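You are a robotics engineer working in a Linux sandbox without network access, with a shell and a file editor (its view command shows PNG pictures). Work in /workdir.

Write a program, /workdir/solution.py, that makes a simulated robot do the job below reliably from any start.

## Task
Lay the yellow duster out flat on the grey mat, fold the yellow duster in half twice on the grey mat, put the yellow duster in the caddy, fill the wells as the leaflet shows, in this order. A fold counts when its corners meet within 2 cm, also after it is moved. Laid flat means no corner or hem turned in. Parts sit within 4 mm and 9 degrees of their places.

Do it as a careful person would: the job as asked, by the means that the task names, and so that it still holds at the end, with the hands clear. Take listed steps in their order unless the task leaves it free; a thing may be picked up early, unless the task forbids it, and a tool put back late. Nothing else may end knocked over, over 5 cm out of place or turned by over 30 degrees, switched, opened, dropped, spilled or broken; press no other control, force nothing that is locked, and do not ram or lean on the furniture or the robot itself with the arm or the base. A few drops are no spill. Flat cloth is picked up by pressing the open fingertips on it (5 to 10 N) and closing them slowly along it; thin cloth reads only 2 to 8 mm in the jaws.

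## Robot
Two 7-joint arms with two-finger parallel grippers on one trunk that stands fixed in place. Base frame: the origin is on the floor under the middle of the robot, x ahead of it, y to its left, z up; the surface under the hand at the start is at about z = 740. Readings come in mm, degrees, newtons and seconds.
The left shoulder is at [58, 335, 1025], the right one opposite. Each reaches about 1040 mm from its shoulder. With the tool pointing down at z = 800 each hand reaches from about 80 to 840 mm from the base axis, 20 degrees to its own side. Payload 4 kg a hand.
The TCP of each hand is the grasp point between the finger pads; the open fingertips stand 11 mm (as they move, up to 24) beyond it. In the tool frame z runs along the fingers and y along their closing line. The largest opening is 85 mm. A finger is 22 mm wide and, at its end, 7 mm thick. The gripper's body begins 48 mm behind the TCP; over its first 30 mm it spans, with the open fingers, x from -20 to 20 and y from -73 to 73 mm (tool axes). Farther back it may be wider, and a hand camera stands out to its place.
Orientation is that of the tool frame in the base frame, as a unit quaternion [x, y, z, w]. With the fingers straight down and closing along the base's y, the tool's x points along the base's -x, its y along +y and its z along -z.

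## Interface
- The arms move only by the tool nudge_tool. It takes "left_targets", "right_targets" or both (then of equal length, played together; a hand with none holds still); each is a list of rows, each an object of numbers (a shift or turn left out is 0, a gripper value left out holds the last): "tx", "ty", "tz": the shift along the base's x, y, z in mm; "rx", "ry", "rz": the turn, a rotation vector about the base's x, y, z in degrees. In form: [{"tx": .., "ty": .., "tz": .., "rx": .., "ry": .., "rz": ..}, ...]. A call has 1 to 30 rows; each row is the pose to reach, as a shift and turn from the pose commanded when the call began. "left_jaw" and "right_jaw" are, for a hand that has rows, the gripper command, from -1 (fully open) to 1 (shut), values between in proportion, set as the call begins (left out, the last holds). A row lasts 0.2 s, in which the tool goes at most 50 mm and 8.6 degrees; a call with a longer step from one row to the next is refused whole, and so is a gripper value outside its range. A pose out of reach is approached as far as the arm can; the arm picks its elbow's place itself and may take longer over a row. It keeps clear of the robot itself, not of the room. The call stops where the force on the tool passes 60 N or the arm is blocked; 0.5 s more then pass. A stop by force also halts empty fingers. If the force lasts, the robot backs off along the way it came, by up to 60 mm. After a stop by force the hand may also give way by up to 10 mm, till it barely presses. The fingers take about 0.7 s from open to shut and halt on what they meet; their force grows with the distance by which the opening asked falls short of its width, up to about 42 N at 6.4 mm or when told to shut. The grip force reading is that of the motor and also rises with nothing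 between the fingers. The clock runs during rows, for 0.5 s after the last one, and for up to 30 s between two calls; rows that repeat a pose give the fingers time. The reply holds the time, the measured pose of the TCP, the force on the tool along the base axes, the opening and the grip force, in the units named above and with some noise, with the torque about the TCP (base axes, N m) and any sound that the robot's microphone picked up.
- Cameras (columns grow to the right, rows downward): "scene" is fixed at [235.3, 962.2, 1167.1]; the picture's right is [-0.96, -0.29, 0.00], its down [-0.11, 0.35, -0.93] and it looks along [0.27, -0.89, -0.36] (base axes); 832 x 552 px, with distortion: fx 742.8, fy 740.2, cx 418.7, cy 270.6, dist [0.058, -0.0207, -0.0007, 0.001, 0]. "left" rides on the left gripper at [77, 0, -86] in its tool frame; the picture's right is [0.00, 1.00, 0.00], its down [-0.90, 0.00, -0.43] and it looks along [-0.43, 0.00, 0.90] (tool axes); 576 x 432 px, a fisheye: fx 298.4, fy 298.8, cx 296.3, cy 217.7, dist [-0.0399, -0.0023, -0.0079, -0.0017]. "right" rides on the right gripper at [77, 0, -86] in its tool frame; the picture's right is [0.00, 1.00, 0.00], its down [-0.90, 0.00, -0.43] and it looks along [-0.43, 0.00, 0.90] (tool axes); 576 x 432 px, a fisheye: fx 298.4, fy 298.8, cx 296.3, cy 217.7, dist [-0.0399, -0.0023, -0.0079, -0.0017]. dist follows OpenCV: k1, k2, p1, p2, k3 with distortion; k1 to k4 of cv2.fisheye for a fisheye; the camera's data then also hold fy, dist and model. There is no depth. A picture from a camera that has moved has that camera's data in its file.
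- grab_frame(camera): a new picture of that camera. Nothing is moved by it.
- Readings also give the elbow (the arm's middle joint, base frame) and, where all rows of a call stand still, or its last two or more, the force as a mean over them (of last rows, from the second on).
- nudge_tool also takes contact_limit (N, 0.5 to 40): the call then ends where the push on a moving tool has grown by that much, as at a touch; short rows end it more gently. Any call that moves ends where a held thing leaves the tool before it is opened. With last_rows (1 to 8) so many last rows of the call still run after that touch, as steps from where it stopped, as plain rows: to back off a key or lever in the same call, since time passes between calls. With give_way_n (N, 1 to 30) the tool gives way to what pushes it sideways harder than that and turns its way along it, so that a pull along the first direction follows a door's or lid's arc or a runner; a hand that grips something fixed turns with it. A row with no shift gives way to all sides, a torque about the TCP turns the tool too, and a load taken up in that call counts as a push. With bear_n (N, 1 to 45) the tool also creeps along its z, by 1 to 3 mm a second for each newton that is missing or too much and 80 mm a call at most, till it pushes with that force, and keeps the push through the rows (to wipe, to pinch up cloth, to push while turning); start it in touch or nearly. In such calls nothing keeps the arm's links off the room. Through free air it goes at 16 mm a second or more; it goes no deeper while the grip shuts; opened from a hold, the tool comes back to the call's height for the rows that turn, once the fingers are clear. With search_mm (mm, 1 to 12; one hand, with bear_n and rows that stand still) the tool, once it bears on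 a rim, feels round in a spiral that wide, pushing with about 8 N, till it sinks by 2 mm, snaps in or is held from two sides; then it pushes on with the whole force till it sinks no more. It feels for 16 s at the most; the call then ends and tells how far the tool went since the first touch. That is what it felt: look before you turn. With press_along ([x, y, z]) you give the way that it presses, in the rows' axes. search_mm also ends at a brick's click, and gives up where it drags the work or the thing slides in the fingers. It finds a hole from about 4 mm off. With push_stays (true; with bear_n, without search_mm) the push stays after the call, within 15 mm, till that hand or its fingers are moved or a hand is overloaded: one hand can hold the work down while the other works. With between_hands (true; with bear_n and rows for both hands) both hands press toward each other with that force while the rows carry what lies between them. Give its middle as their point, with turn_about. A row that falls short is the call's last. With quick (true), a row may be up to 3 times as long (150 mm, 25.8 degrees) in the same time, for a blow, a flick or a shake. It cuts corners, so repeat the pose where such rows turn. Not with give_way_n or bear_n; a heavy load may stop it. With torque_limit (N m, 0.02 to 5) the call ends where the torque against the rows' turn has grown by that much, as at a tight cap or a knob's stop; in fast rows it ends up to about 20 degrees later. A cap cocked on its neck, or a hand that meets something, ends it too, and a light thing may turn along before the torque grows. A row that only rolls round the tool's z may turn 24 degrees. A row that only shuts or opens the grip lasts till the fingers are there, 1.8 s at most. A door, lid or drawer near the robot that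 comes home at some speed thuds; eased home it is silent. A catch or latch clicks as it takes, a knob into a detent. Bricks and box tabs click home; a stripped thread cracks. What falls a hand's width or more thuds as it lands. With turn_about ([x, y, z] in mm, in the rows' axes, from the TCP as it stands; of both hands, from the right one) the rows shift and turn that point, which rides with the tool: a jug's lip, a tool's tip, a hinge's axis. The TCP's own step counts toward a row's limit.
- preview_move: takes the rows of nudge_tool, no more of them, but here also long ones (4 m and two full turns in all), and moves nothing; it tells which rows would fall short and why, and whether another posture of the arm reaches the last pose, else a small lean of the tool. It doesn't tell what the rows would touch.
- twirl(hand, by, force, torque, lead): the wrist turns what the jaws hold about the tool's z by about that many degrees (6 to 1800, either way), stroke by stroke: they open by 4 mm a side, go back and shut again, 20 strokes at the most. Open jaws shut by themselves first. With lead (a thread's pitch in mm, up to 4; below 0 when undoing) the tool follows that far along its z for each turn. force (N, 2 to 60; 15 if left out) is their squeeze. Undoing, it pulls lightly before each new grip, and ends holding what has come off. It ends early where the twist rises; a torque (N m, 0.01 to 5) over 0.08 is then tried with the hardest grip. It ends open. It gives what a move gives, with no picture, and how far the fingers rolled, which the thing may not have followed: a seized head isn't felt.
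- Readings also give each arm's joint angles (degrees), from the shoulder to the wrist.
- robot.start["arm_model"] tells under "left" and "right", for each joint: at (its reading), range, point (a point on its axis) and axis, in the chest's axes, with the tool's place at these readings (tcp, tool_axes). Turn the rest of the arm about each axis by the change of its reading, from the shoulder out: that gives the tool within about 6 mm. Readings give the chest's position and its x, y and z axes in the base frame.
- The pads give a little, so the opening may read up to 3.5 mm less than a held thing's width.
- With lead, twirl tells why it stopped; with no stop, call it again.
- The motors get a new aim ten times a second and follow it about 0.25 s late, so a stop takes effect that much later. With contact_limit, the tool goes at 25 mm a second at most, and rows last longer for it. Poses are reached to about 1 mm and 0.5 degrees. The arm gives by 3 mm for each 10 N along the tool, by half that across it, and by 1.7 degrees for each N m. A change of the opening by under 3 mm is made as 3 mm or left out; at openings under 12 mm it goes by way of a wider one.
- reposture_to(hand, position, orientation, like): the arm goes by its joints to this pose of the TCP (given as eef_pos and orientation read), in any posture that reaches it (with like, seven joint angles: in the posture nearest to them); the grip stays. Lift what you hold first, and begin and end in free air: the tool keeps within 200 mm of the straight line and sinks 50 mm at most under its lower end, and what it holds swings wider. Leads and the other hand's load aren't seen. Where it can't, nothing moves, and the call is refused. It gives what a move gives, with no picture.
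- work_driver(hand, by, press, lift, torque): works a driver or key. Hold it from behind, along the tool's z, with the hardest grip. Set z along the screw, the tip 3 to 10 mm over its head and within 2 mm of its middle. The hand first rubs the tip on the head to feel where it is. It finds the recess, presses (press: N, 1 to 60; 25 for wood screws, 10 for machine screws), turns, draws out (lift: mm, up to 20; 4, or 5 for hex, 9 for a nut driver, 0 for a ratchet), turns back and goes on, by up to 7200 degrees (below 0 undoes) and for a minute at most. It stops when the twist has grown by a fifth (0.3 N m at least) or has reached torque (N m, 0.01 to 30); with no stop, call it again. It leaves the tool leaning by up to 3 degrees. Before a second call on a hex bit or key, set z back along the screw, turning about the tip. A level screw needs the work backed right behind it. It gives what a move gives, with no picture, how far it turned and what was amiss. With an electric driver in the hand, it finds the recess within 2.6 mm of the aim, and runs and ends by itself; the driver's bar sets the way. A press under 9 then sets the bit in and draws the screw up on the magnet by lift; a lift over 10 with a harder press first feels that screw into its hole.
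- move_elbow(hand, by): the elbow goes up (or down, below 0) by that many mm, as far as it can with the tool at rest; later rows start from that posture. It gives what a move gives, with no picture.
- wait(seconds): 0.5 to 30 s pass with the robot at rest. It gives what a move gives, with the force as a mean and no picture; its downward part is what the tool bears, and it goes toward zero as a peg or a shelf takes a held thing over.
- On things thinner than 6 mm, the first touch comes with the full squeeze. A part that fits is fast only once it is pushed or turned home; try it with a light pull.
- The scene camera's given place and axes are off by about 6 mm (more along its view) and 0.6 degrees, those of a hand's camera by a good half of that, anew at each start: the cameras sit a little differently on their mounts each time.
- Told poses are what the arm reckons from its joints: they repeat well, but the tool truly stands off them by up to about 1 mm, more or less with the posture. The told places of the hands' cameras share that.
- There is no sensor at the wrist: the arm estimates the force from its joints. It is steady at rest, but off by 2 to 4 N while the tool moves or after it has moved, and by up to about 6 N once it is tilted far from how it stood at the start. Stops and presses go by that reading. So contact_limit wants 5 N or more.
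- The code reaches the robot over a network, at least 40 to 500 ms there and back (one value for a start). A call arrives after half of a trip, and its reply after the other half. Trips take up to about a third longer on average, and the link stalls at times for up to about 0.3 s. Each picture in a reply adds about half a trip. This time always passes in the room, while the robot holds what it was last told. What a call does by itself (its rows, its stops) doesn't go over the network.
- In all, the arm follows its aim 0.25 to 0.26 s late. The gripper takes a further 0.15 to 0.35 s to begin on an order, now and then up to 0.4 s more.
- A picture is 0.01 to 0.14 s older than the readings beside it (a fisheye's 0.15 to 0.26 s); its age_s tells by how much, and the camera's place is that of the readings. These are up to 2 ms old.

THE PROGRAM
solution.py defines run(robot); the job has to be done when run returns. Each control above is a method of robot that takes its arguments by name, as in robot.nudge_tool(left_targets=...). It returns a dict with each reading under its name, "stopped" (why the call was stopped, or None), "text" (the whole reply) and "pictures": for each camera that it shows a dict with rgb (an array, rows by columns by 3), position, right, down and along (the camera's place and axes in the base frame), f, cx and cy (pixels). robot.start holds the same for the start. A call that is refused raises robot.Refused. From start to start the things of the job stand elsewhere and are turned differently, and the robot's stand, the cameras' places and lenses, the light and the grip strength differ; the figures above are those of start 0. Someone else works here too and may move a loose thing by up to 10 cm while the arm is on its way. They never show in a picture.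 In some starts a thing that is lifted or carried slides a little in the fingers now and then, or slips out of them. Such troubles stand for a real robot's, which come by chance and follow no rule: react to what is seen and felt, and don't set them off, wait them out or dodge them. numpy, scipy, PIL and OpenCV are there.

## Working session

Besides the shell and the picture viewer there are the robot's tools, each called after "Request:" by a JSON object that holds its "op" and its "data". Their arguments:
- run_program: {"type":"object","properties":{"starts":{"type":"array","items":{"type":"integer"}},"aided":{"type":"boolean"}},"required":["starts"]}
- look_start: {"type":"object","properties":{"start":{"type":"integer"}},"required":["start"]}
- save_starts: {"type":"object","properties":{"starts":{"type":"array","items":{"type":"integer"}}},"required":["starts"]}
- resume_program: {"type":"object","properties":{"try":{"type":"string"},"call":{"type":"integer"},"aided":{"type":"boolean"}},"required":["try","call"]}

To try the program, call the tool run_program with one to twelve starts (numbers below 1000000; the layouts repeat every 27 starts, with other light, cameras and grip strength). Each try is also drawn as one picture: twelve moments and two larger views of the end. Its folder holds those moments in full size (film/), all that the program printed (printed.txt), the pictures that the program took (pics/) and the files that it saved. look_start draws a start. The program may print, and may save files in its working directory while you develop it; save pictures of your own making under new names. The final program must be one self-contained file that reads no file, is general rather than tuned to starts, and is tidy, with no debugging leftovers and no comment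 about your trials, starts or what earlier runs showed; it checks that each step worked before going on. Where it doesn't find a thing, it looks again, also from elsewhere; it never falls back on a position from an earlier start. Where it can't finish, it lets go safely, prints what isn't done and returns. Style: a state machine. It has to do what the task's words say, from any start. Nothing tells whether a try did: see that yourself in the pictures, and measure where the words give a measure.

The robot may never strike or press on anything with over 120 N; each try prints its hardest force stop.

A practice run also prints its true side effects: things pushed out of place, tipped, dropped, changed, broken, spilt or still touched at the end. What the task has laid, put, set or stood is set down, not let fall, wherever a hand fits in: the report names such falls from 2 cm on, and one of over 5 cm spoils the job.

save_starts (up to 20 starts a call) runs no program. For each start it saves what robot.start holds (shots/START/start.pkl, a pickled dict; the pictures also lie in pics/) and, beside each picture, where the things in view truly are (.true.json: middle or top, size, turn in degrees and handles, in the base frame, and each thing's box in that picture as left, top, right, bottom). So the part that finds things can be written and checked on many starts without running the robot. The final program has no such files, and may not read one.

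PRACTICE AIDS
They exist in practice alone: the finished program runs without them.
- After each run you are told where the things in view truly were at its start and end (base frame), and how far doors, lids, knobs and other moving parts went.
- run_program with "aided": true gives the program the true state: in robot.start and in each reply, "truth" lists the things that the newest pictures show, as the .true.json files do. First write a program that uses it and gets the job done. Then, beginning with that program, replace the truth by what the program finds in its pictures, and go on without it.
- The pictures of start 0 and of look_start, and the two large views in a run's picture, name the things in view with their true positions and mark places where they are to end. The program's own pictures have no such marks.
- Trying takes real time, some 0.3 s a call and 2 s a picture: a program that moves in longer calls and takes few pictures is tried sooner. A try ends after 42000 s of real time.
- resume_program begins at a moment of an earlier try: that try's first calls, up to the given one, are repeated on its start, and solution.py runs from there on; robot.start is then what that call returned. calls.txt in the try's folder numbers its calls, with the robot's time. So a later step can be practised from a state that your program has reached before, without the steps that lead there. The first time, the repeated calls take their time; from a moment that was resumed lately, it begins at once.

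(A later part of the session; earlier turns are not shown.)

```bash
cd /workdir && cat src/j_fill.py src/i_plan.py
```

```text
# ---------------------------------------------------------------- filling the wells

SEEN = 0.2
SQUEEZE = 6.5


def carried(bottle, pose, new_pose):
    """The bottle in the hand after that has gone from one pose to another."""
    spin = new_pose[1] @ pose[1].T
    return Bottle(bottle.kind, np.r_[new_pose[0] + spin @ (bottle.middle - pose[0]), spin @ bottle.axis])


class BottleSteps:
    """The states that bring the bottles into their wells. The left hand does all of it."""

    def see(self, target, yaw, distance, lean=(0.0, 0.0, 0.0)):
        self.rig.fly({LEFT: self.rig.viewpoint(LEFT, target, yaw, distance, lean)}, {LEFT: 85}, CARRY_Z)
        return Evidence(self.rig.look(LEFT))

    def see_caddy(self):
        """Find the caddy left of the mat, from more places if need be."""
        views, guess = [], self.caddy or Frame(self.mat.at(0, 320), self.mat.yaw)
        for yaw, distance in ((110, 330), (250, 330), (180, 420)):
            views.append(self.see(guess.origin, yaw, distance))
            caddy, score = fit_caddy(views, guesses_round(guess, 140, 30, 4000), self.unfilled())
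            if score > 0.27:
                self.caddy = caddy
                return views
        raise Setback("the caddy was not found")

    def see_wells(self):
        """Look at the wells from close above, to place the caddy exactly and to know which bottles sit in them."""
        for _ in range(2):
            view = self.see(self.caddy.at(100, 0), 90, 210)
            caddy, score = fit_caddy([view], guesses_round(self.caddy, 6, 3, 200), self.unfilled())
            self.note("wells", round(score, 2), self.caddy.local(caddy.at(100, 0)).round(1))
            if score > 0.27:
                self.caddy = caddy
                return view
            self.see_caddy()
        raise Setback("the wells were not found")

    def unfilled(self):
        return [kind for kind in KINDS if kind not in self.filled]

    def in_well(self, kind):
        return Bottle.standing(kind, self.caddy.world(well_place(kind) - UP * CADDY_DEPTH))

    def others(self, kind):
        return [self.in_well(other) if other in self.filled else self.bottles[other]
                for other in KINDS if other != kind and (other in self.filled or other in self.bottles)]

    def find_bottles(self):
        """Find the bottles that are still out: left of the caddy, else anywhere round it and on the mat."""
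        views, caddy = self.see_caddy(), self.caddy
        self.bottles = {}
        beside = [(-90, 205, 90, 15), (110, 205, 90, 15), (110, 205, 270, -15), (-90, 205, 270, -15)]
        around = [(-90, 400, 270, 0), (110, 400, 270, 0), (90, 0, 200, 0), (-90, 0, 130, 0), (-90, -250, 90, 0), (110, -250, 90, 0)]
        for spots, ys in ((beside, (90, 440)), (around, (-560, 620))):
            views += [self.see(caddy.at(x, y, -10), yaw, 300, lean * caddy.ey) for x, y, yaw, lean in spots]
            for kind in self.unfilled()[::-1]:
                if kind not in self.bottles:
                    bottle = find_bottle(kind, views, caddy, (-260, 340), ys, self.others(kind))
                    self.note(kind.name, round(bottle.score, 2), bottle.guess.round(2))
                    if bottle.score > SEEN:
                        self.bottles[kind] = bottle
            if len(self.bottles) == len(self.unfilled()):
                break
        self.leaflet = fit_leaflet(views, guesses_round(Frame(caddy.at(240, 0), caddy.yaw), 130, 25, 3000))[0]
        self.see_wells()
        return self.fetch

    def planner(self, kind):
        return Planner(self.rig.arms[LEFT], self.mat, self.caddy, self.leaflet, self.others(kind))

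    def fetch(self):
        """Look at the next bottle again from close by, and pick it up."""
        kind = self.unfilled()[0]
        if kind not in self.bottles:
            raise Setback(f"the {kind.name} was not found")
        bottle, well, planner = self.bottles[kind], self.in_well(kind), self.planner(kind)
        self.grasp, roll, self.goal, self.roll = planner.plan(bottle, well, self.failed)
        self.note(self.grasp.kind.name, self.grasp.height, self.grasp.angle, self.grasp.sees_foot, roll, self.goal.guess.round(1), self.roll, round(planner.cost))
        tool = self.grasp.pose(bottle, roll)[1]
        yaw, lean = yaw_and_lean(tool)
        views = [self.see(bottle.middle, yaw, distance, lean / 3 + side * level(tool[:, 1])) for side, distance in ((25, 250), (-5, 220))]
        seen = refit_bottle(bottle, views, self.others(kind))
        self.note("seen", round(seen.score, 2), (seen.guess - bottle.guess).round(2))
        if seen.score < 0.65 * bottle.score:
            return self.find_bottles
        self.bottles[kind] = seen
        if seen.gap(bottle) > 8:
            return self.fetch
        self.pick(seen, self.grasp.pose(seen, roll))
        return self.insert if self.goal is well else self.set_aside

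    def pick(self, bottle, pose):
        """Come down gently with the fingers on both sides of the bottle, grip it and lift it."""
        rig, width = self.rig, 2 * bottle.kind.radius
        way = unit(UP - pose[1][:, 1] * pose[1][2, 1])
        above = pose[0] + way * (bottle.balls()[:, 2].max() + 44 - pose[0][2]), pose[1]
        rig.fly({LEFT: (np.r_[above[0][:2], TRAVEL_Z], pose[1])}, {LEFT: self.grasp.opening})
        rig.go({LEFT: above}, step=20)
        self.lower(pose, 4, 4)
        if rig.miss(LEFT, pose) > 7:
            raise Setback(f"the hand met something on its way to the {bottle.kind.name}")
        rig.hold([LEFT], {LEFT: width - SQUEEZE}, rows=2)
        place, tool = rig.pose(LEFT)
        centred = np.r_[bottle.middle - tool[:, 1] * ((bottle.middle - place) @ tool[:, 1]), unit(bottle.axis - tool[:, 1] * (bottle.axis @ tool[:, 1]))]
        self.held = Bottle(bottle.kind, centred), (place, tool)
        self.check_hold()
        self.note("grip", rig.opening(LEFT), rig.squeeze(LEFT))
        rig.go({LEFT: [(place + way * 12, tool), (np.r_[place[:2], CARRY_Z], tool)]}, step=15)
        self.check_hold()

    def lower(self, pose, step, near):
        """Move gently until the hand is near the pose or really bears on something."""
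        for _ in range(3):
            before = self.rig.pose(LEFT)[0]
            self.rig.move({LEFT: pose}, step=step, contact_limit=7)
            if self.rig.miss(LEFT, pose) < near or self.rig.force(LEFT)[2] > 6 or norm(self.rig.pose(LEFT)[0] - before) < 1:
                return

    def holds(self):
        return self.held is not None and abs(self.rig.opening(LEFT) - 2 * self.held[0].kind.radius + 0.8) < 3

    def check_hold(self):
        if not self.holds():
            raise Setback(f"the hand does not hold the {self.held[0].kind.name}")

    def in_hand(self):
        return carried(*self.held, self.rig.pose(LEFT))

    def carry_over(self, foot_z):
        """Bring the bottle over its goal, and see how it lies in the fingers. Returns the pose that puts it at the goal."""
        rig, goal = self.rig, self.goal
        pose = self.grasp.pose(goal, self.roll)
        rig.fly({LEFT: raised(pose, foot_z - goal.at(0)[2])}, height=CARRY_Z)
        self.check_hold()
        view, bottle = Evidence(rig.look(LEFT)), self.in_hand()
        self.note("inhand", rig.robot.n, bottle.kind.name, bottle.guess.round(4).tolist())
        self.seen = bottle, view
        tool = turn(np.degrees(np.cross(carried(*self.held, pose).axis, goal.axis))) @ pose[1]
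        return pose[0] + goal.at(0) - carried(*self.held, (pose[0], tool)).at(0), tool

    def let_go(self):
        rig = self.rig
        rig.hold([LEFT], {LEFT: self.grasp.opening}, rows=2)
        self.held = None
        place, tool = rig.pose(LEFT)
        rig.go({LEFT: [(place + UP * 40, tool), (np.r_[place[:2], TRAVEL_Z], tool)]}, step=15)

    def set_aside(self):
        """Put the bottle down on the mat, to take it with a better grasp."""
        rig, kind = self.rig, self.goal.kind
        pose = self.carry_over(self.goal.at(0)[2] + 25)
        rig.go({LEFT: raised(pose, 8)}, step=6)
        self.lower(raised(pose, -4), 1.2, 2)
        self.note("down", (self.in_hand().at(0) - self.goal.at(0)).round(1), rig.force(LEFT))
        self.bottles[kind] = Bottle(kind, self.goal.guess, SEEN)
        self.let_go()
        return self.fetch

    def insert(self):
        """Lower the bottle into its well, feeling for it if it comes down on the rim."""
        rig, kind = self.rig, self.goal.kind
        pose = self.carry_over(CADDY_Z + 12)
        rig.go({LEFT: raised(pose, CADDY_DEPTH + 7)}, step=5)
        self.lower(raised(pose, -4), 1.5, 8)
        self.note("sunk", (self.in_hand().at(0) - self.goal.at(0)).round(1), rig.force(LEFT))
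        if self.in_hand().at(0)[2] > CADDY_Z - 6:
            rig.hold([LEFT], rows=5, search_mm=7, **pressing(6))
            self.note("searched", (self.in_hand().at(0) - self.goal.at(0)).round(1))
        if self.in_hand().at(0)[2] > CADDY_Z - CADDY_DEPTH / 2:
            raise Setback(f"the {kind.name} did not go into its well")
        self.let_go()
        self.filled.append(kind)
        return self.check_wells

    def check_wells(self):
        view = self.see_wells()
        return self.fetch if self.unfilled() else None

    def recover(self):
        """Get the hand clear, put down what it still holds, and look for everything anew."""
        rig = self.rig
        self.failed += [self.grasp] if self.grasp else []
        place, tool = rig.pose(LEFT)
        rig.move({LEFT: (np.r_[place[:2], max(place[2], CARRY_Z)], tool)}, step=12)
        if self.holds():
            planner = self.planner(self.grasp.kind)
            _, self.goal, self.roll = planner.best_goal(self.grasp, planner.waiting_places(self.grasp.kind))
            return self.set_aside
        self.held = None
        return self.find_bottles
# ---------------------------------------------------------------- planning how to move a bottle

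FINGER_GAP, CARRY_Z = 3.5, TABLE_Z + 170
WRIST_BOXES = np.array([[[-58, -28, -125], [-28, 28, -73]], [[18, -26, -122], [104, 26, -72]],
                        [[-44, -44, -300], [44, 44, -88]], [[30, -50, -172], [84, 50, -120]]])
ROLLS = np.arange(-180, 180, 15)


@dataclass(frozen=True)
class Grasp:
    """The fingertips' height along a bottle, the fingers' angle to its axis, and whether the camera faces its foot."""
    kind: Kind
    height: float
    angle: float
    sees_foot: bool

    @property
    def opening(self):
        return 2 * (self.kind.radius + FINGER_GAP)

    def poses(self, bottle, rolls):
        """Places and tools, the hand being rolled round the bottle from straight above it."""
        axis, (cos, sin, _) = bottle.axis, toward(self.angle)
        down = unit(axis * axis[2] - UP + [1e-6, 0, 0])
        inward = np.outer(np.cos(np.radians(rolls)), down) + np.outer(np.sin(np.radians(rolls)), np.cross(axis, down))
        x, z = (axis * sin + inward * cos) * (-1 if self.sees_foot else 1), inward * sin - axis * cos
        beyond = np.clip(self.kind.radius - 2.5 - 11 * abs(cos), 0, 10 * sin)
        return bottle.at(self.height) + inward * beyond - z * tip_length(2 * self.kind.radius), np.stack([x, np.cross(z, x), z], -1)

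    def pose(self, bottle, roll):
        places, tools = self.poses(bottle, [roll])
        return places[0], tools[0]

    def cost(self):
        """Low for a long line of contact near the bottle's middle."""
        bottle, heights = Bottle.standing(self.kind, 0 * UP), np.arange(0.5, self.kind.shoulder)
        place, tool = self.pose(bottle, 0)
        x, _, z = ((bottle.at(heights) - place) @ tool).T
        held = heights[(np.abs(x) < 11) & (z < tip_length(2 * self.kind.radius))]
        if len(held) < 7:
            return np.inf
        return 0.6 * max(16 - len(held), 0) + 0.08 * abs(held.mean() - MIDDLE) + 5 * (self.angle < 70 and not self.sees_foot)


class Planner:
    """Chooses grasps and places that the arm reaches and that keep the hand clear of everything else."""

    def __init__(self, arm, mat, caddy, leaflet, bottles):
        self.arm, self.mat, self.caddy, self.leaflet = arm, mat, caddy, leaflet
        rims = [caddy.world(rectangle(0, CADDY_HALF, 7, z)[:, :3]) for z in (0, -15)] + [leaflet.world(leaflet_edges(12)[:, :3])]
        self.balls = np.concatenate([np.pad(np.concatenate(rims), ((0, 0), (0, 1)))] + [bottle.balls() for bottle in bottles])

    def ground(self, points):
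        """The height of what lies under the points."""
        def on(frame, half):
            return (np.abs(frame.local(points)[..., :2]) < half).all(-1)

        x, y, _ = np.moveaxis(self.leaflet.local(points), -1, 0)
        slope = np.clip(x / LEAFLET_SLOPE[0], 0, 1) * LEAFLET_SLOPE[2] * (np.abs(y) < LEAFLET_HALF)
        return np.select([on(self.caddy, CADDY_HALF), on(self.mat, MAT_HALF)], [CADDY_Z + 2, MAT_Z], TABLE_Z + slope)

    def clearance(self, places, tools, opening):
        """For each pose the least gap between the hand and anything else. The fingertips may come nearer to the ground."""
        boxes = np.concatenate([finger_boxes(opening), WRIST_BOXES])
        corners = np.array([corner for box in boxes for corner in itertools.product(*box.T)])
        points = places[:, None] + corners @ tools.transpose(0, 2, 1)
        gaps = (points[..., 2] - self.ground(points) + 2.5 * (corners[:, 2] > 0)).min(1)
        balls = self.balls[norm(self.balls[:, :3] - places.mean(0)) < 220]
        for k in np.flatnonzero(gaps > -10):
            beyond = np.abs(((balls[:, :3] - places[k]) @ tools[k])[:, None] - boxes.mean(1)) - np.ptp(boxes, axis=1) / 2
            gaps[k] = np.min(norm(np.maximum(beyond, 0)) + np.minimum(beyond.max(-1), 0) - balls[:, 3:], initial=gaps[k])
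        return gaps

    def reach_cost(self, place, tool):
        poses = (place, tool), (np.r_[place[:2], CARRY_Z], tool)
        slack = min(min(self.arm.slack(pose), (norm(level(self.arm.reach(pose))) - 200) / 4) for pose in poses)
        return np.inf if slack < 2 else 0.2 * max(20 - slack, 0)

    def best_roll(self, grasp, bottle):
        """The least cost of having the bottle so in the hand at its place, and the roll for it."""
        places, tools = grasp.poses(bottle, ROLLS)
        gaps = self.clearance(places, tools, grasp.opening)
        costs = 2 * np.maximum(4 - gaps, 0) + 0.5 * np.maximum(2 - gaps, 0) ** 2 + 0.1 * np.maximum(12 - gaps, 0)
        costs += 12 * np.abs(tools[:, 2, 1]) + 6 * (1 + tools[:, 2, 2])
        best = np.inf, 0
        for k in np.argsort(costs):
            if costs[k] < min(best[0], 60):
                best = min(best, (costs[k] + self.reach_cost(places[k], tools[k]), ROLLS[k]))
        return best

    def waiting_places(self, kind):
        """Free places on the mat, standing or lying, from which the bottle is easy to take, each with its cost."""
        for x, y in itertools.product((-110, -30, 50), (90, 0)):
            spot = self.mat.at(x, y)
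            back = level(self.arm.shoulder - spot)
            if 500 < norm(back) < 690 and norm(level(self.balls[:, :3] - spot)).min() > 70:
                yield Bottle.standing(kind, spot), 8
                yield from ((Bottle(kind, np.r_[spot + UP * kind.radius, toward(heading(back) + swing)]), 14) for swing in (0, -40, 40))

    def best_goal(self, grasp, goals, budget=np.inf):
        """Of places with their costs the cheapest for the grasp: its whole cost, the place and the roll there."""
        best = budget, None, 0
        for goal, detour in goals:
            if detour < best[0]:
                cost, roll = self.best_roll(grasp, goal)
                best = min(best, (detour + cost, goal, roll), key=lambda choice: choice[0])
        return best

    def plan(self, bottle, well, failed):
        """The best way toward the well: a grasp, its roll here, the bottle's next place and the roll there."""
        kind, budget, best = bottle.kind, np.inf, None
        goals = [(well, 0), *self.waiting_places(kind)]
        grasps = [Grasp(kind, height, angle, sees_foot) for height in (12, 20, 30, 33, 36, 40)
                  for angle in (0, 15, 30, 40, 48, 60, 75, 90, 105, 120) for sees_foot in (True, False) if angle or sees_foot]
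        for grasp in sorted(grasps, key=Grasp.cost):
            cost = grasp.cost() + 8 * sum(other.kind == kind and other.angle == grasp.angle for other in failed)
            here, roll = self.best_roll(grasp, bottle) if cost < budget else (np.inf, 0)
            if cost + here < budget:
                there, goal, next_roll = self.best_goal(grasp, goals, budget - cost - here)
                if goal:
                    budget, best = cost + here + there, (grasp, roll, goal, next_roll)
        self.cost = budget
        if best is None:
            raise Setback(f"there is no way to take the {kind.name}")
        return best
```

```bash
cd /workdir && cat src/c_mat.py src/d_duster.py; cat dev/log.py dev/_smoke.py dev/resume.py dev/t2.py f3.sh
```

```text
# ---------------------------------------------------------------- seeing the mat

MAT_HALF, MAT_SEEN_HALF, MAT_Z = 180.0, 179.3, TABLE_Z + 4
SIDES = np.array([[1.0, 0, 0], [0, 1, 0], [-1, 0, 0], [0, -1, 0]])


def is_table(tint):
    return (tint[..., 0] < -0.27) & (np.abs(tint[..., 1] + 0.05) < 0.14)


def is_mat(tint):
    return (np.abs(tint[..., 0] + 0.05) < 0.11) & (tint[..., 1] > 0.03)


def is_yellow(tint):
    return (tint[..., 1] < -0.33) & (np.abs(tint[..., 0] - 0.15) < 0.2)


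def grid(frame, xs, ys, z=0.0):
    return frame.world(np.stack(np.meshgrid(xs, ys, [z], indexing="ij"), -1)[:, :, 0])


def find_edges(view, points, normals, inside, outside, reach):
    """Search along the normals for a change from one tint to another.

    Returns which points have such an edge, and the pixels of these edges.
    """
    steps = np.arange(-reach - 6, reach + 6.1, 0.5)
    rgb, tint, clear = view.sample(points[:, None] + normals[:, None] * steps[:, None], view.rgb, view.tint, view.clear)
    inner, outer = inside(tint) & (clear > 0.99), outside(tint) & (clear > 0.99)
    found, places = np.zeros(len(points), bool), []
    for i in range(len(points)):
        match = np.convolve(inner[i], np.r_[np.zeros(17), np.ones(8)], "valid") * np.convolve(outer[i], np.r_[np.ones(8), np.zeros(17)], "valid")
        if match.max() < 56:
            continue
        best = np.flatnonzero(match == match.max())
        k = int(np.median(best[np.abs(best - best[np.abs(best - len(match) / 2).argmin()]) < 12])) + 12
        before, after = rgb[i, k - 12:k - 7].mean(0), rgb[i, k + 8:k + 13].mean(0)
        share = (rgb[i, k - 7:k + 8] - after) @ (before - after) / max((before - after) @ (before - after), 1.0)
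        found[i] = True
        places.append(points[i] + normals[i] * (steps[k - 7] - 0.25 + 0.5 * np.clip(share, -0.15, 1.15).sum()))
    return found, view.project(np.reshape(places, (-1, 3)))


def guess_mat(views):
    """The best place for a grey square with green table around it, or None."""
    best, cell = (0.45, None), 5.0
    xs, ys = np.arange(100, 1000, cell), np.arange(-600, 500, cell)
    for yaw in range(-44, 45, 4):
        frame = Frame([0, 0, MAT_Z], yaw)
        grey, green = np.zeros((2, len(xs), len(ys)), np.float32)
        for view in views:
            tint, clear = view.sample(grid(frame, xs, ys), view.tint, view.clear)
            grey, green = np.maximum(grey, is_mat(tint) * clear), np.maximum(green, is_table(tint) * clear)
        size = int(2 * MAT_HALF / cell) + 1
        inner, outer = ((size + k, size + k) for k in (-2, 6))
        ring = cv2.boxFilter(green, -1, outer, normalize=False) - cv2.boxFilter(green, -1, (size, size), normalize=False)
        score = (cv2.blur(grey - 3 * green, inner) + 2 * ring / (outer[0] ** 2 - size ** 2)) / 3
        i, j = np.unravel_index(score.argmax(), score.shape)
        if score[i, j] > best[0]:
            best = score[i, j], Frame(frame.at(xs[i], ys[j]), yaw)
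    return best[1]


def mat_edges(view, mat, reach):
    """The mat's outline in the view: pixels, their height, and the outward direction in the mat's frame."""
    along = np.linspace(-165, 165, 23)
    sides = np.repeat(SIDES, len(along), 0)
    points = sides * MAT_HALF + np.cross(UP, sides) * np.tile(along, 4)[:, None]
    points[sides @ mat.local(view.placed()[0]) > MAT_HALF, 2] = TABLE_Z - MAT_Z
    found, pixels = find_edges(view, mat.world(points), sides @ mat.axes, is_mat, is_table, reach)
    return pixels, points[found, 2] + MAT_Z, sides[found]


def pad_edges(view):
    """The borders of the open fingers' dark pads: pixels, and for each a point, the way and the inward side in the tool frame."""
    lines = [([x, y, z], UP, [-np.sign(x), 0, 0]) for x in (13.5, -10.2) for y in (-42.25, 42.25) for z in range(4, -21, -6)]
    lines += [([x, y, 10.2], SIDES[0], -UP) for x in range(-4, 9, 3) for y in (-42.25, 42.25)]
    points, ways, inward = (np.array(part, float) for part in zip(*lines))
    pixels, ahead, within = (view.project(view.pose[0] + (points + by) @ view.pose[1].T) for by in (0, ways, inward))
    along = unit(ahead - pixels)
    across = along[:, ::-1] * [1, -1]
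    across *= np.sign(((pixels - within) * across).sum(1))[:, None]
    steps, grey = np.arange(-9, 9.1, 0.25), view.rgb.mean(2)
    profiles = sum(cv2.remap(grey, np.float32((pixels + k * along)[:, None] + across[:, None] * steps[:, None]), None, cv2.INTER_LINEAR)
                   for k in range(-3, 4)) / 7
    slope = gaussian_filter1d(profiles, 3, axis=1, order=1)
    peaks = (slope[:, 1:-1] > np.maximum(slope[:, :-2], 1.0)) & (slope[:, 1:-1] >= slope[:, 2:])
    pixels += across * steps[peaks.argmax(1) + 1, None]
    return [part[peaks.any(1)] for part in (pixels, points, ways, inward)]


def pad_gaps(view, edges, mount):
    pixels, points, ways, inward = edges
    place, rays = view.rays(pixels, mount)
    normals = unit(np.cross(rays @ view.pose[1], ways))
    return ((points - (place - view.pose[0]) @ view.pose[1]) * normals).sum(1) * np.sign((normals * inward).sum(1))


def robust(gaps):
    """Residuals in which outliers count for little."""
    return gaps / (1 + gaps ** 2) ** 0.4


def fit_mat(views, mat, cameras=()):
    """Fit the mat's frame to its outline in the views; with it the given cameras' mounts, from views with open fingers."""
    spread = np.tile([2.5, 2.5, 4.0, 0.25, 0.25, 0.25], len(cameras))
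    for reach, with_pads in ((16, False), (5, True)):
        edges = [mat_edges(view, mat, reach) for view in views]
        pads = [(view, pad_edges(view)) for view in views if with_pads and view.camera in cameras]
        counts = (np.concatenate([edge[2] for edge in edges]) @ SIDES.T > 0.5).sum(0)
        if min(counts[0] + counts[2], counts[1] + counts[3]) < 6:
            raise Setback("the mat's edges are not in view")

        def misfit(x):
            frame, mounts = Frame([x[0], x[1], MAT_Z], x[2]), dict(zip(cameras, x[3:].reshape(-1, 6)))
            gaps = [3 * pad_gaps(view, pad, mounts[view.camera]) for view, pad in pads]
            for view, (pixels, z, sides) in zip(views, edges):
                points = view.ground(pixels, z, mounts.get(view.camera))
                gaps.append(((frame.local(points) * sides).sum(1) - MAT_SEEN_HALF) * 400 / norm(points - view.told_place))
            return np.r_[robust(np.concatenate(gaps)), x[3:] / spread]

        x = least_squares(misfit, np.concatenate([mat.origin[:2], [mat.yaw]] + [camera.mount for camera in cameras])).x
        mat = Frame([x[0], x[1], MAT_Z], x[2])
        for camera, mount in zip(cameras, x[3:].reshape(-1, 6)):
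            camera.mount = mount
    return mat
# ---------------------------------------------------------------- seeing the duster

DUSTER = 302.0


class Patch:
    """The largest yellow patch on a level of a frame, seen from above. Its points are in that frame."""

    def __init__(self, views, frame, xs, ys, z=1.0):
        xs, ys = np.arange(*xs, 1.0), np.arange(*ys, 1.0)
        cells = grid(frame, xs, ys, z)
        yellow, known = np.zeros((2, len(xs), len(ys)), bool)
        for view in views:
            tint, raw, clear = view.sample(cells, view.tint, view.raw, view.clear)
            glaring = (raw[..., :2].min(-1) > 245) & (raw[..., 2] < 225)
            yellow |= (is_yellow(tint) | glaring) & (clear > 0.99) & ~known
            known |= clear > 0.99
        known[[0, -1]] = known[:, [0, -1]] = False
        solid = cv2.morphologyEx(np.uint8(yellow), cv2.MORPH_OPEN, np.ones((3, 3), np.uint8))
        contours = cv2.findContours(solid, cv2.RETR_EXTERNAL, cv2.CHAIN_APPROX_NONE)[0]
        contour = max(contours, key=cv2.contourArea, default=None)
        if contour is None or cv2.contourArea(contour) < 1500:
            raise Setback("the duster is not in view")
        j, i = contour[:, 0].T
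        self.frame, self.area = frame, cv2.contourArea(contour)
        self.outline = np.c_[xs[i], ys[j], np.full(len(i), z)]
        self.is_edge = cv2.erode(np.uint8(known), np.ones((5, 5), np.uint8))[i, j] > 0
        self.edge = self.outline[self.is_edge]
        centre, size, angle = cv2.minAreaRect(np.float32(self.outline[:, :2]))
        self.centre, self.yaw = np.array([*centre, z]), wrap(2 * 2 * angle) / 4
        self.size = np.ptp(self.outline @ toward(self.yaw)), np.ptp(self.outline @ toward(self.yaw + 90))

    def corner(self, angle):
        """The corner that points toward the angle, or None where it is hidden."""
        way = toward(angle)
        tip = (self.outline @ way).argmax()
        if not self.is_edge[norm(self.outline - self.outline[tip]) < 6].all():
            return None
        return self.outline[tip] + 1.5 * way

    def corners(self, yaw=None):
        """Far right, far left, near left and near right."""
        yaw = self.yaw if yaw is None else yaw
        return [self.corner(yaw + angle) for angle in (-45, 45, 135, 225)]

    def extent(self, angle, low, high):
        """How far the edge lies toward the angle, in the band from low to high across it."""
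        along, across = self.outline @ toward(angle), self.outline @ np.abs(toward(angle + 90))
        ends = []
        for middle in np.arange(low, high + 1, 2.0):
            band = np.flatnonzero(np.abs(across - middle) < 1)
            if len(band) and self.is_edge[band[along[band].argmax()]]:
                ends.append(along[band].max() + 0.5)
        if len(ends) < 3:
            raise Setback("an edge of the duster is hidden")
        return float(np.median(ends))

    def span(self, angle, low, high):
        return self.extent(angle, low, high) + self.extent(angle + 180, low, high)

    def hollows(self, corners):
        """For the side after each corner, how far the outline falls back behind the line to the next corner."""
        depths = []
        for first, second in zip(corners, np.roll(corners, -1, 0)):
            x, y, _ = Frame(first, heading(second - first)).local(self.edge).T
            beside = (x > 20) & (x < norm(second - first) - 20) & (y < np.minimum(x, norm(second - first) - x))
            depths.append(np.percentile(y[beside], 95) if beside.any() else 0.0)
        return np.array(depths)


def is_quarter(patch):
    return np.abs(np.subtract(patch.size, DUSTER / 2)).max() < 35


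def layer_offset(view, mat, corner, out, along):
    """How far the upper layer's corner lies beyond the lower one's, outward and along one edge.

    Seen aslant, that edge is a thin dark line on the lower layer. Also returns how clear the line is.
    """
    light = cv2.GaussianBlur(np.float32(view.raw), (0, 0), 0.6) + 8
    lines = 1 - light / cv2.morphologyEx(light, cv2.MORPH_CLOSE, np.ones((5, 5), np.uint8))
    u, v = np.meshgrid(np.arange(-50, 30, 0.5), np.arange(-85, 35, 0.5), indexing="ij")
    tint, raw, dark = view.sample(mat.world(corner + u[..., None] * out + v[..., None] * along), view.tint, view.raw, lines)
    glaring = (raw[..., :2].min(-1) > 250) & (raw[..., 0] >= raw[..., 2])
    dark = np.minimum(np.where(glaring, dark[..., 2], dark.mean(-1)), 0.07)
    cloth = cv2.morphologyEx(np.uint8((tint[..., 1] < -0.2) & (tint[..., 0] > -0.1) | glaring), cv2.MORPH_OPEN, np.ones((5, 5), np.uint8))

    def farthest(reach, part=True):
        return np.argmax(np.where((cloth > 0) & part, reach, -np.inf))

    end = v.flat[farthest(u + v)]
    near = (cv2.erode(cloth, np.ones((7, 7), np.uint8)) > 0) & (v > end - 50) & (v < end - 3)
    best = 0, 0, 0
    for slope in np.linspace(-0.3, 0.3, 25):
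        bins = np.int32(2 * (u + 100 - slope * (v - end)))[near]
        strength = np.bincount(bins, dark[near], 400) / (np.bincount(bins, None, 400) + 40)
        best = max(best, (strength.max(), strength.argmax() / 2 - 99.75, slope))
    strength, place, slope = best
    beyond = u - place - slope * (v - end)
    lower, upper = farthest(u + v, beyond > 1), farthest(v, np.abs(beyond + 3.25) < 1.75)
    return place + slope * (v.flat[upper] - end) - u.flat[lower], v.flat[upper] - v.flat[lower], strength
# dev logging
import pickle, functools, os
LOG=open('log.txt','w'); TRUTH={}; VIEWS=[]
def log(*a): print(*a,file=LOG,flush=True)
def note(r):
    for t in r.get('truth') or []: TRUTH[t['name']+('_top' if 'top' in t else '')]=t
class Spy:
    def __init__(s,robot): s.r=robot; s.start=robot.start; s.Refused=robot.Refused; s.n=0; note(robot.start)
    def __getattr__(s,name):
        def f(**k):
            r=getattr(s.r,name)(**k); s.n+=1; note(r)
            if name=='grab_frame': log(s.n,'look',k['camera'],rel())
            elif name!='preview_move':
                hs=[h for h in HANDS if h+'_targets' in k or k.get('hand')==h]
                log(s.n,name[:5],'t%.0f'%r['time'],*['%s p%s F%s w%.1f g%.0f q%s'%(h[0],np.round(r[h+'_eef_pos']).astype(int).tolist(),np.round(r[h+'_wrist_force']).astype(int).tolist(),r[h+'_width'],r[h+'_grip_force'],np.round(r[h+'_joint angles']).astype(int).tolist()) for h in hs],r['stopped'] or '',r.get('sound') or '')
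            return r
        return f
BOT={}
def rel():
    if JOB and JOB.caddy:
        out=[]
        for k,t in TRUTH.items():
            if ('paint' in k or 'glue' in k or k=='caddy') and 'shirt' not in k:
                now=[*t['centre'],t['tilt'],t['yaw'] if k=='caddy' else 0]
                if k not in BOT or np.abs(np.subtract(now,BOT[k])).max()>1: BOT[k]=now; out.append('%s%s'%(k[:3],[int(x) for x in now]))
        if JOB.bottles or JOB.filled: return ' '.join(out)
    if 'yellow duster' not in TRUTH or 'grey mat' not in TRUTH: return ''
    t=TRUTH['grey mat']; m=JOB.mat if JOB and JOB.mat else Frame([*t['centre'][:2],744],wrap(t['yaw']+90)); d=TRUTH['yellow duster']
    return '%s top %d open %.2f'%(np.round(m.local(d['own_corners'])).astype(int).tolist(),d['top_z']-744,d['lies_open'])
JOB=None
log(os.getcwd()); np.set_printoptions(suppress=True,linewidth=200)
Job.note=lambda self,*a: log('#>',*a)
Job.peek=lambda self: [self.rig.view(h,self.rig.robot.grab_frame(camera=h)['pictures'][h]) for h in (HANDS if self.smoothings else HANDS[:1])]
def traced(f):
    @functools.wraps(f)
    def g(self,*a,**k):
        log('##',f.__name__,self.rig.robot.n,rel())
        pickle.dump(dict(state=f.__name__,cameras={h:(c.mount,c.gains) for h,c in self.rig.cameras.items()},mat=self.mat and (self.mat.origin,self.mat.yaw)),open('state.pkl','wb'))
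        try: return f(self,*a,**k)
        except Setback as e: log('!!',f.__name__,e); raise
    return g
for name in 'survey find_duster clear_corners lay_flat check_flat stretch fold_once check_strip fold_twice check_packet stow check_stowed find_bottles fetch set_aside insert check_wells finish recover'.split():
    if hasattr(Job,name): setattr(Job,name,traced(getattr(Job,name)))
_view=Rig.view
def view(self,hand,picture):
    p=dict(picture); p['rgb']=cv2.imencode('.png',p['rgb'])[1]
    pickle.dump(dict(hand=hand,picture=p,pose=self.pose(hand),opening=self.opening(hand),truth=dict(TRUTH),mount=self.cameras[hand].mount,gains=self.cameras[hand].gains),open('view%03d%s.pkl'%(self.robot.n,hand[0]),'wb'))
    return _view(self,hand,picture)
Rig.view=view
def run(robot):
    global JOB
    JOB=Job(Spy(robot)); JOB.run(); log('## end',JOB.rig.robot.n,rel())
import sys; sys.path.insert(0,'/workdir/dev')
from sv import *; import lib,mock
def fake(self,views,frame,xs,ys,z=1.0):
    P=np.array(SHAPE,float); o=np.concatenate([np.linspace(a,b,400) for a,b in zip(P,np.roll(P,-1,0))]); o=np.c_[o[:,:2],np.full(len(o),z)]
    self.outline=self.edge=o; self.is_edge=np.ones(len(o),bool); self.frame=frame; self.area=cv2.contourArea(np.float32(o[:,:2]))
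    c,s,a=cv2.minAreaRect(np.float32(o[:,:2])); self.centre=np.array([*c,z]); self.yaw=wrap(4*a)/4; self.size=np.ptp(o@toward(self.yaw)),np.ptp(o@toward(self.yaw+90))
lib.Patch.__init__=fake
box=lambda x0,x1,y0,y1:[[x1,y0],[x1,y1],[x0,y1],[x0,y0]]
for f in surveys():
    T=pickle.load(open(f,'rb'))['truth']; s=int(f.split('start')[1].split('/')[0])%27
    m=mock.Mock(lib,s); j=Job(m); j.mat=tframe(T); out=[]; j.caddy=tframe(T,'caddy',770); j.see_caddy=lambda:None; lib.SEQ=s%2
    for h in HANDS: j.rig.repose(h,(j.mat.at(-80, SIGN[h] * 290, 240), j.mat.tool(180 - SIGN[h] * 50)))
    C=j.mat.local(T['yellow duster']['own_corners']); e=unit(C[1]-C[2]); n=np.cross(e,UP); C[0]=C[1]+n*300; C[3]=C[2]+n*300
    H=np.clip(j.mat.origin[0]-580,0,24)
    for name,SHAPE in (('find_duster',C),('lay_flat',C),('check_flat',box(-148,150,-150,150)),('stretch',box(-148,150,-100,170)),('stretch',box(-148,150,-168,130)),('fold_once',box(-148,150,-150,150)),('check_strip',box(-150-H,-H,-150,150)),('fold_twice',box(-150-H,-H,-150,150)),('check_packet',box(-150,0,-60,90)),('stow',box(-150,0,-60,90)),('check_stowed',C)):
        m.minslack=99
        try: getattr(j,name)()
        except Setback as e: out.append(f'{name}!{e}')
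        if m.minslack<0: out.append(f'{name}:{m.minslack:.0f} {m.worst}')
    if out: print(s,*out)
# resume harness: FROM = run number; then(job) gives the first state
def run(robot):
    global JOB
    n=int(os.getcwd().split('start')[-1]); s=pickle.load(open(f'/workdir/runs/{FROM}_start{n}/state.pkl','rb'))
    spy=Spy(robot); first=pickle.load(open('/workdir/shots/0/start.pkl','rb'))
    spy.start={'arm_model':first['arm_model'],'chest position':first['chest position'],**robot.start,'pictures':first['pictures']}
    JOB=job=Job(spy); job.mat=Frame(*s['mat'])
    for h,(mount,gains) in s['cameras'].items(): job.rig.cameras[h].mount,job.rig.cameras[h].gains=mount,gains
    if 'left_eef_pos' not in robot.start: job.rig.call('wait',seconds=0.5)
    job.survey=lambda: then(job)
    job.run(); log('## end',job.rig.robot.n,rel())
FROM='097'
LEAN=20; DROP=30; OPEN3=44; STOP=4; ARC=104
def check_packet(self):
    rig=self.rig
    def peek(): rig.fly({RIGHT:slanted(self,RIGHT,TC(self)[3]+[-10,10,2],-45)},{RIGHT:0},TABLE_Z+70); rig.look(RIGHT)
    rig.look(RIGHT); peek()
    rub(self,TC(self)[3]+[-128,25,7],np.array([-9.,0,0]),0); peek()
Job.check_packet=traced(check_packet)
def then(job):
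    job.smoothings=1
    job.stow=lambda: None
    return job.fold_twice
#!/bin/bash
# f3.sh RUN : one line a start: corners c0 c1 c2 relative to c3 at the strip, the packet, after the pat, before the stow and at the end
python - "$@" <<'P'
import glob,re,sys,numpy as np
def arr(l):
    m=re.search(r'(\[\[.*\]\]) top',l); return np.array(eval(m[1]),float) if m else None
def fmt(a): return ' '.join('%3d,%3d'%tuple(r[:2]) for r in a)
def gap(c): return np.linalg.norm(c[:,None]-c,axis=2).max()
def one(c): return fmt((c-c[3])[:3])+' z%2d =%2d'%(c[2,2]-c[3,2],gap(c))
for d in sorted(sum([glob.glob(f'runs/{r}_*') for r in sys.argv[1:]],[])):
    L=open(d+'/log.txt').read(); var=re.search('## var (.*)',L); var=var[1] if var else ''
    bad=re.findall('!! (.*)',L); out=[d[-3:],var]
    def at(s): return L[L.rindex('## '+s):].split('\n')
    def look(s): return arr(next((l for l in at(s) if ' look ' in l),at(s)[0]))
    try:
        if '## fold_twice' in L: b=arr(at('fold_twice')[0]); out+=['|',fmt([b[0]-b[3],b[1]-b[2]]),'w'+' '.join(re.findall('#> grip (.*)',L[:L.find('## find_bottles')]))]
        if '## check_packet' in L: out+=['|',one(arr(next(l for l in L[L.index('## check_packet'):].split('\n') if ' look ' in l)))]
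        if '## patted' in L: out+=['|',one(look('patted'))]
        if '## stow' in L: out+=['|',one(arr(at('stow')[0]))]
        if '## check_stowed' in L: out+=['|',one(look('check_stowed'))]
    except Exception as e: out+=[repr(e)]
    print(*out,*bad)
P
```

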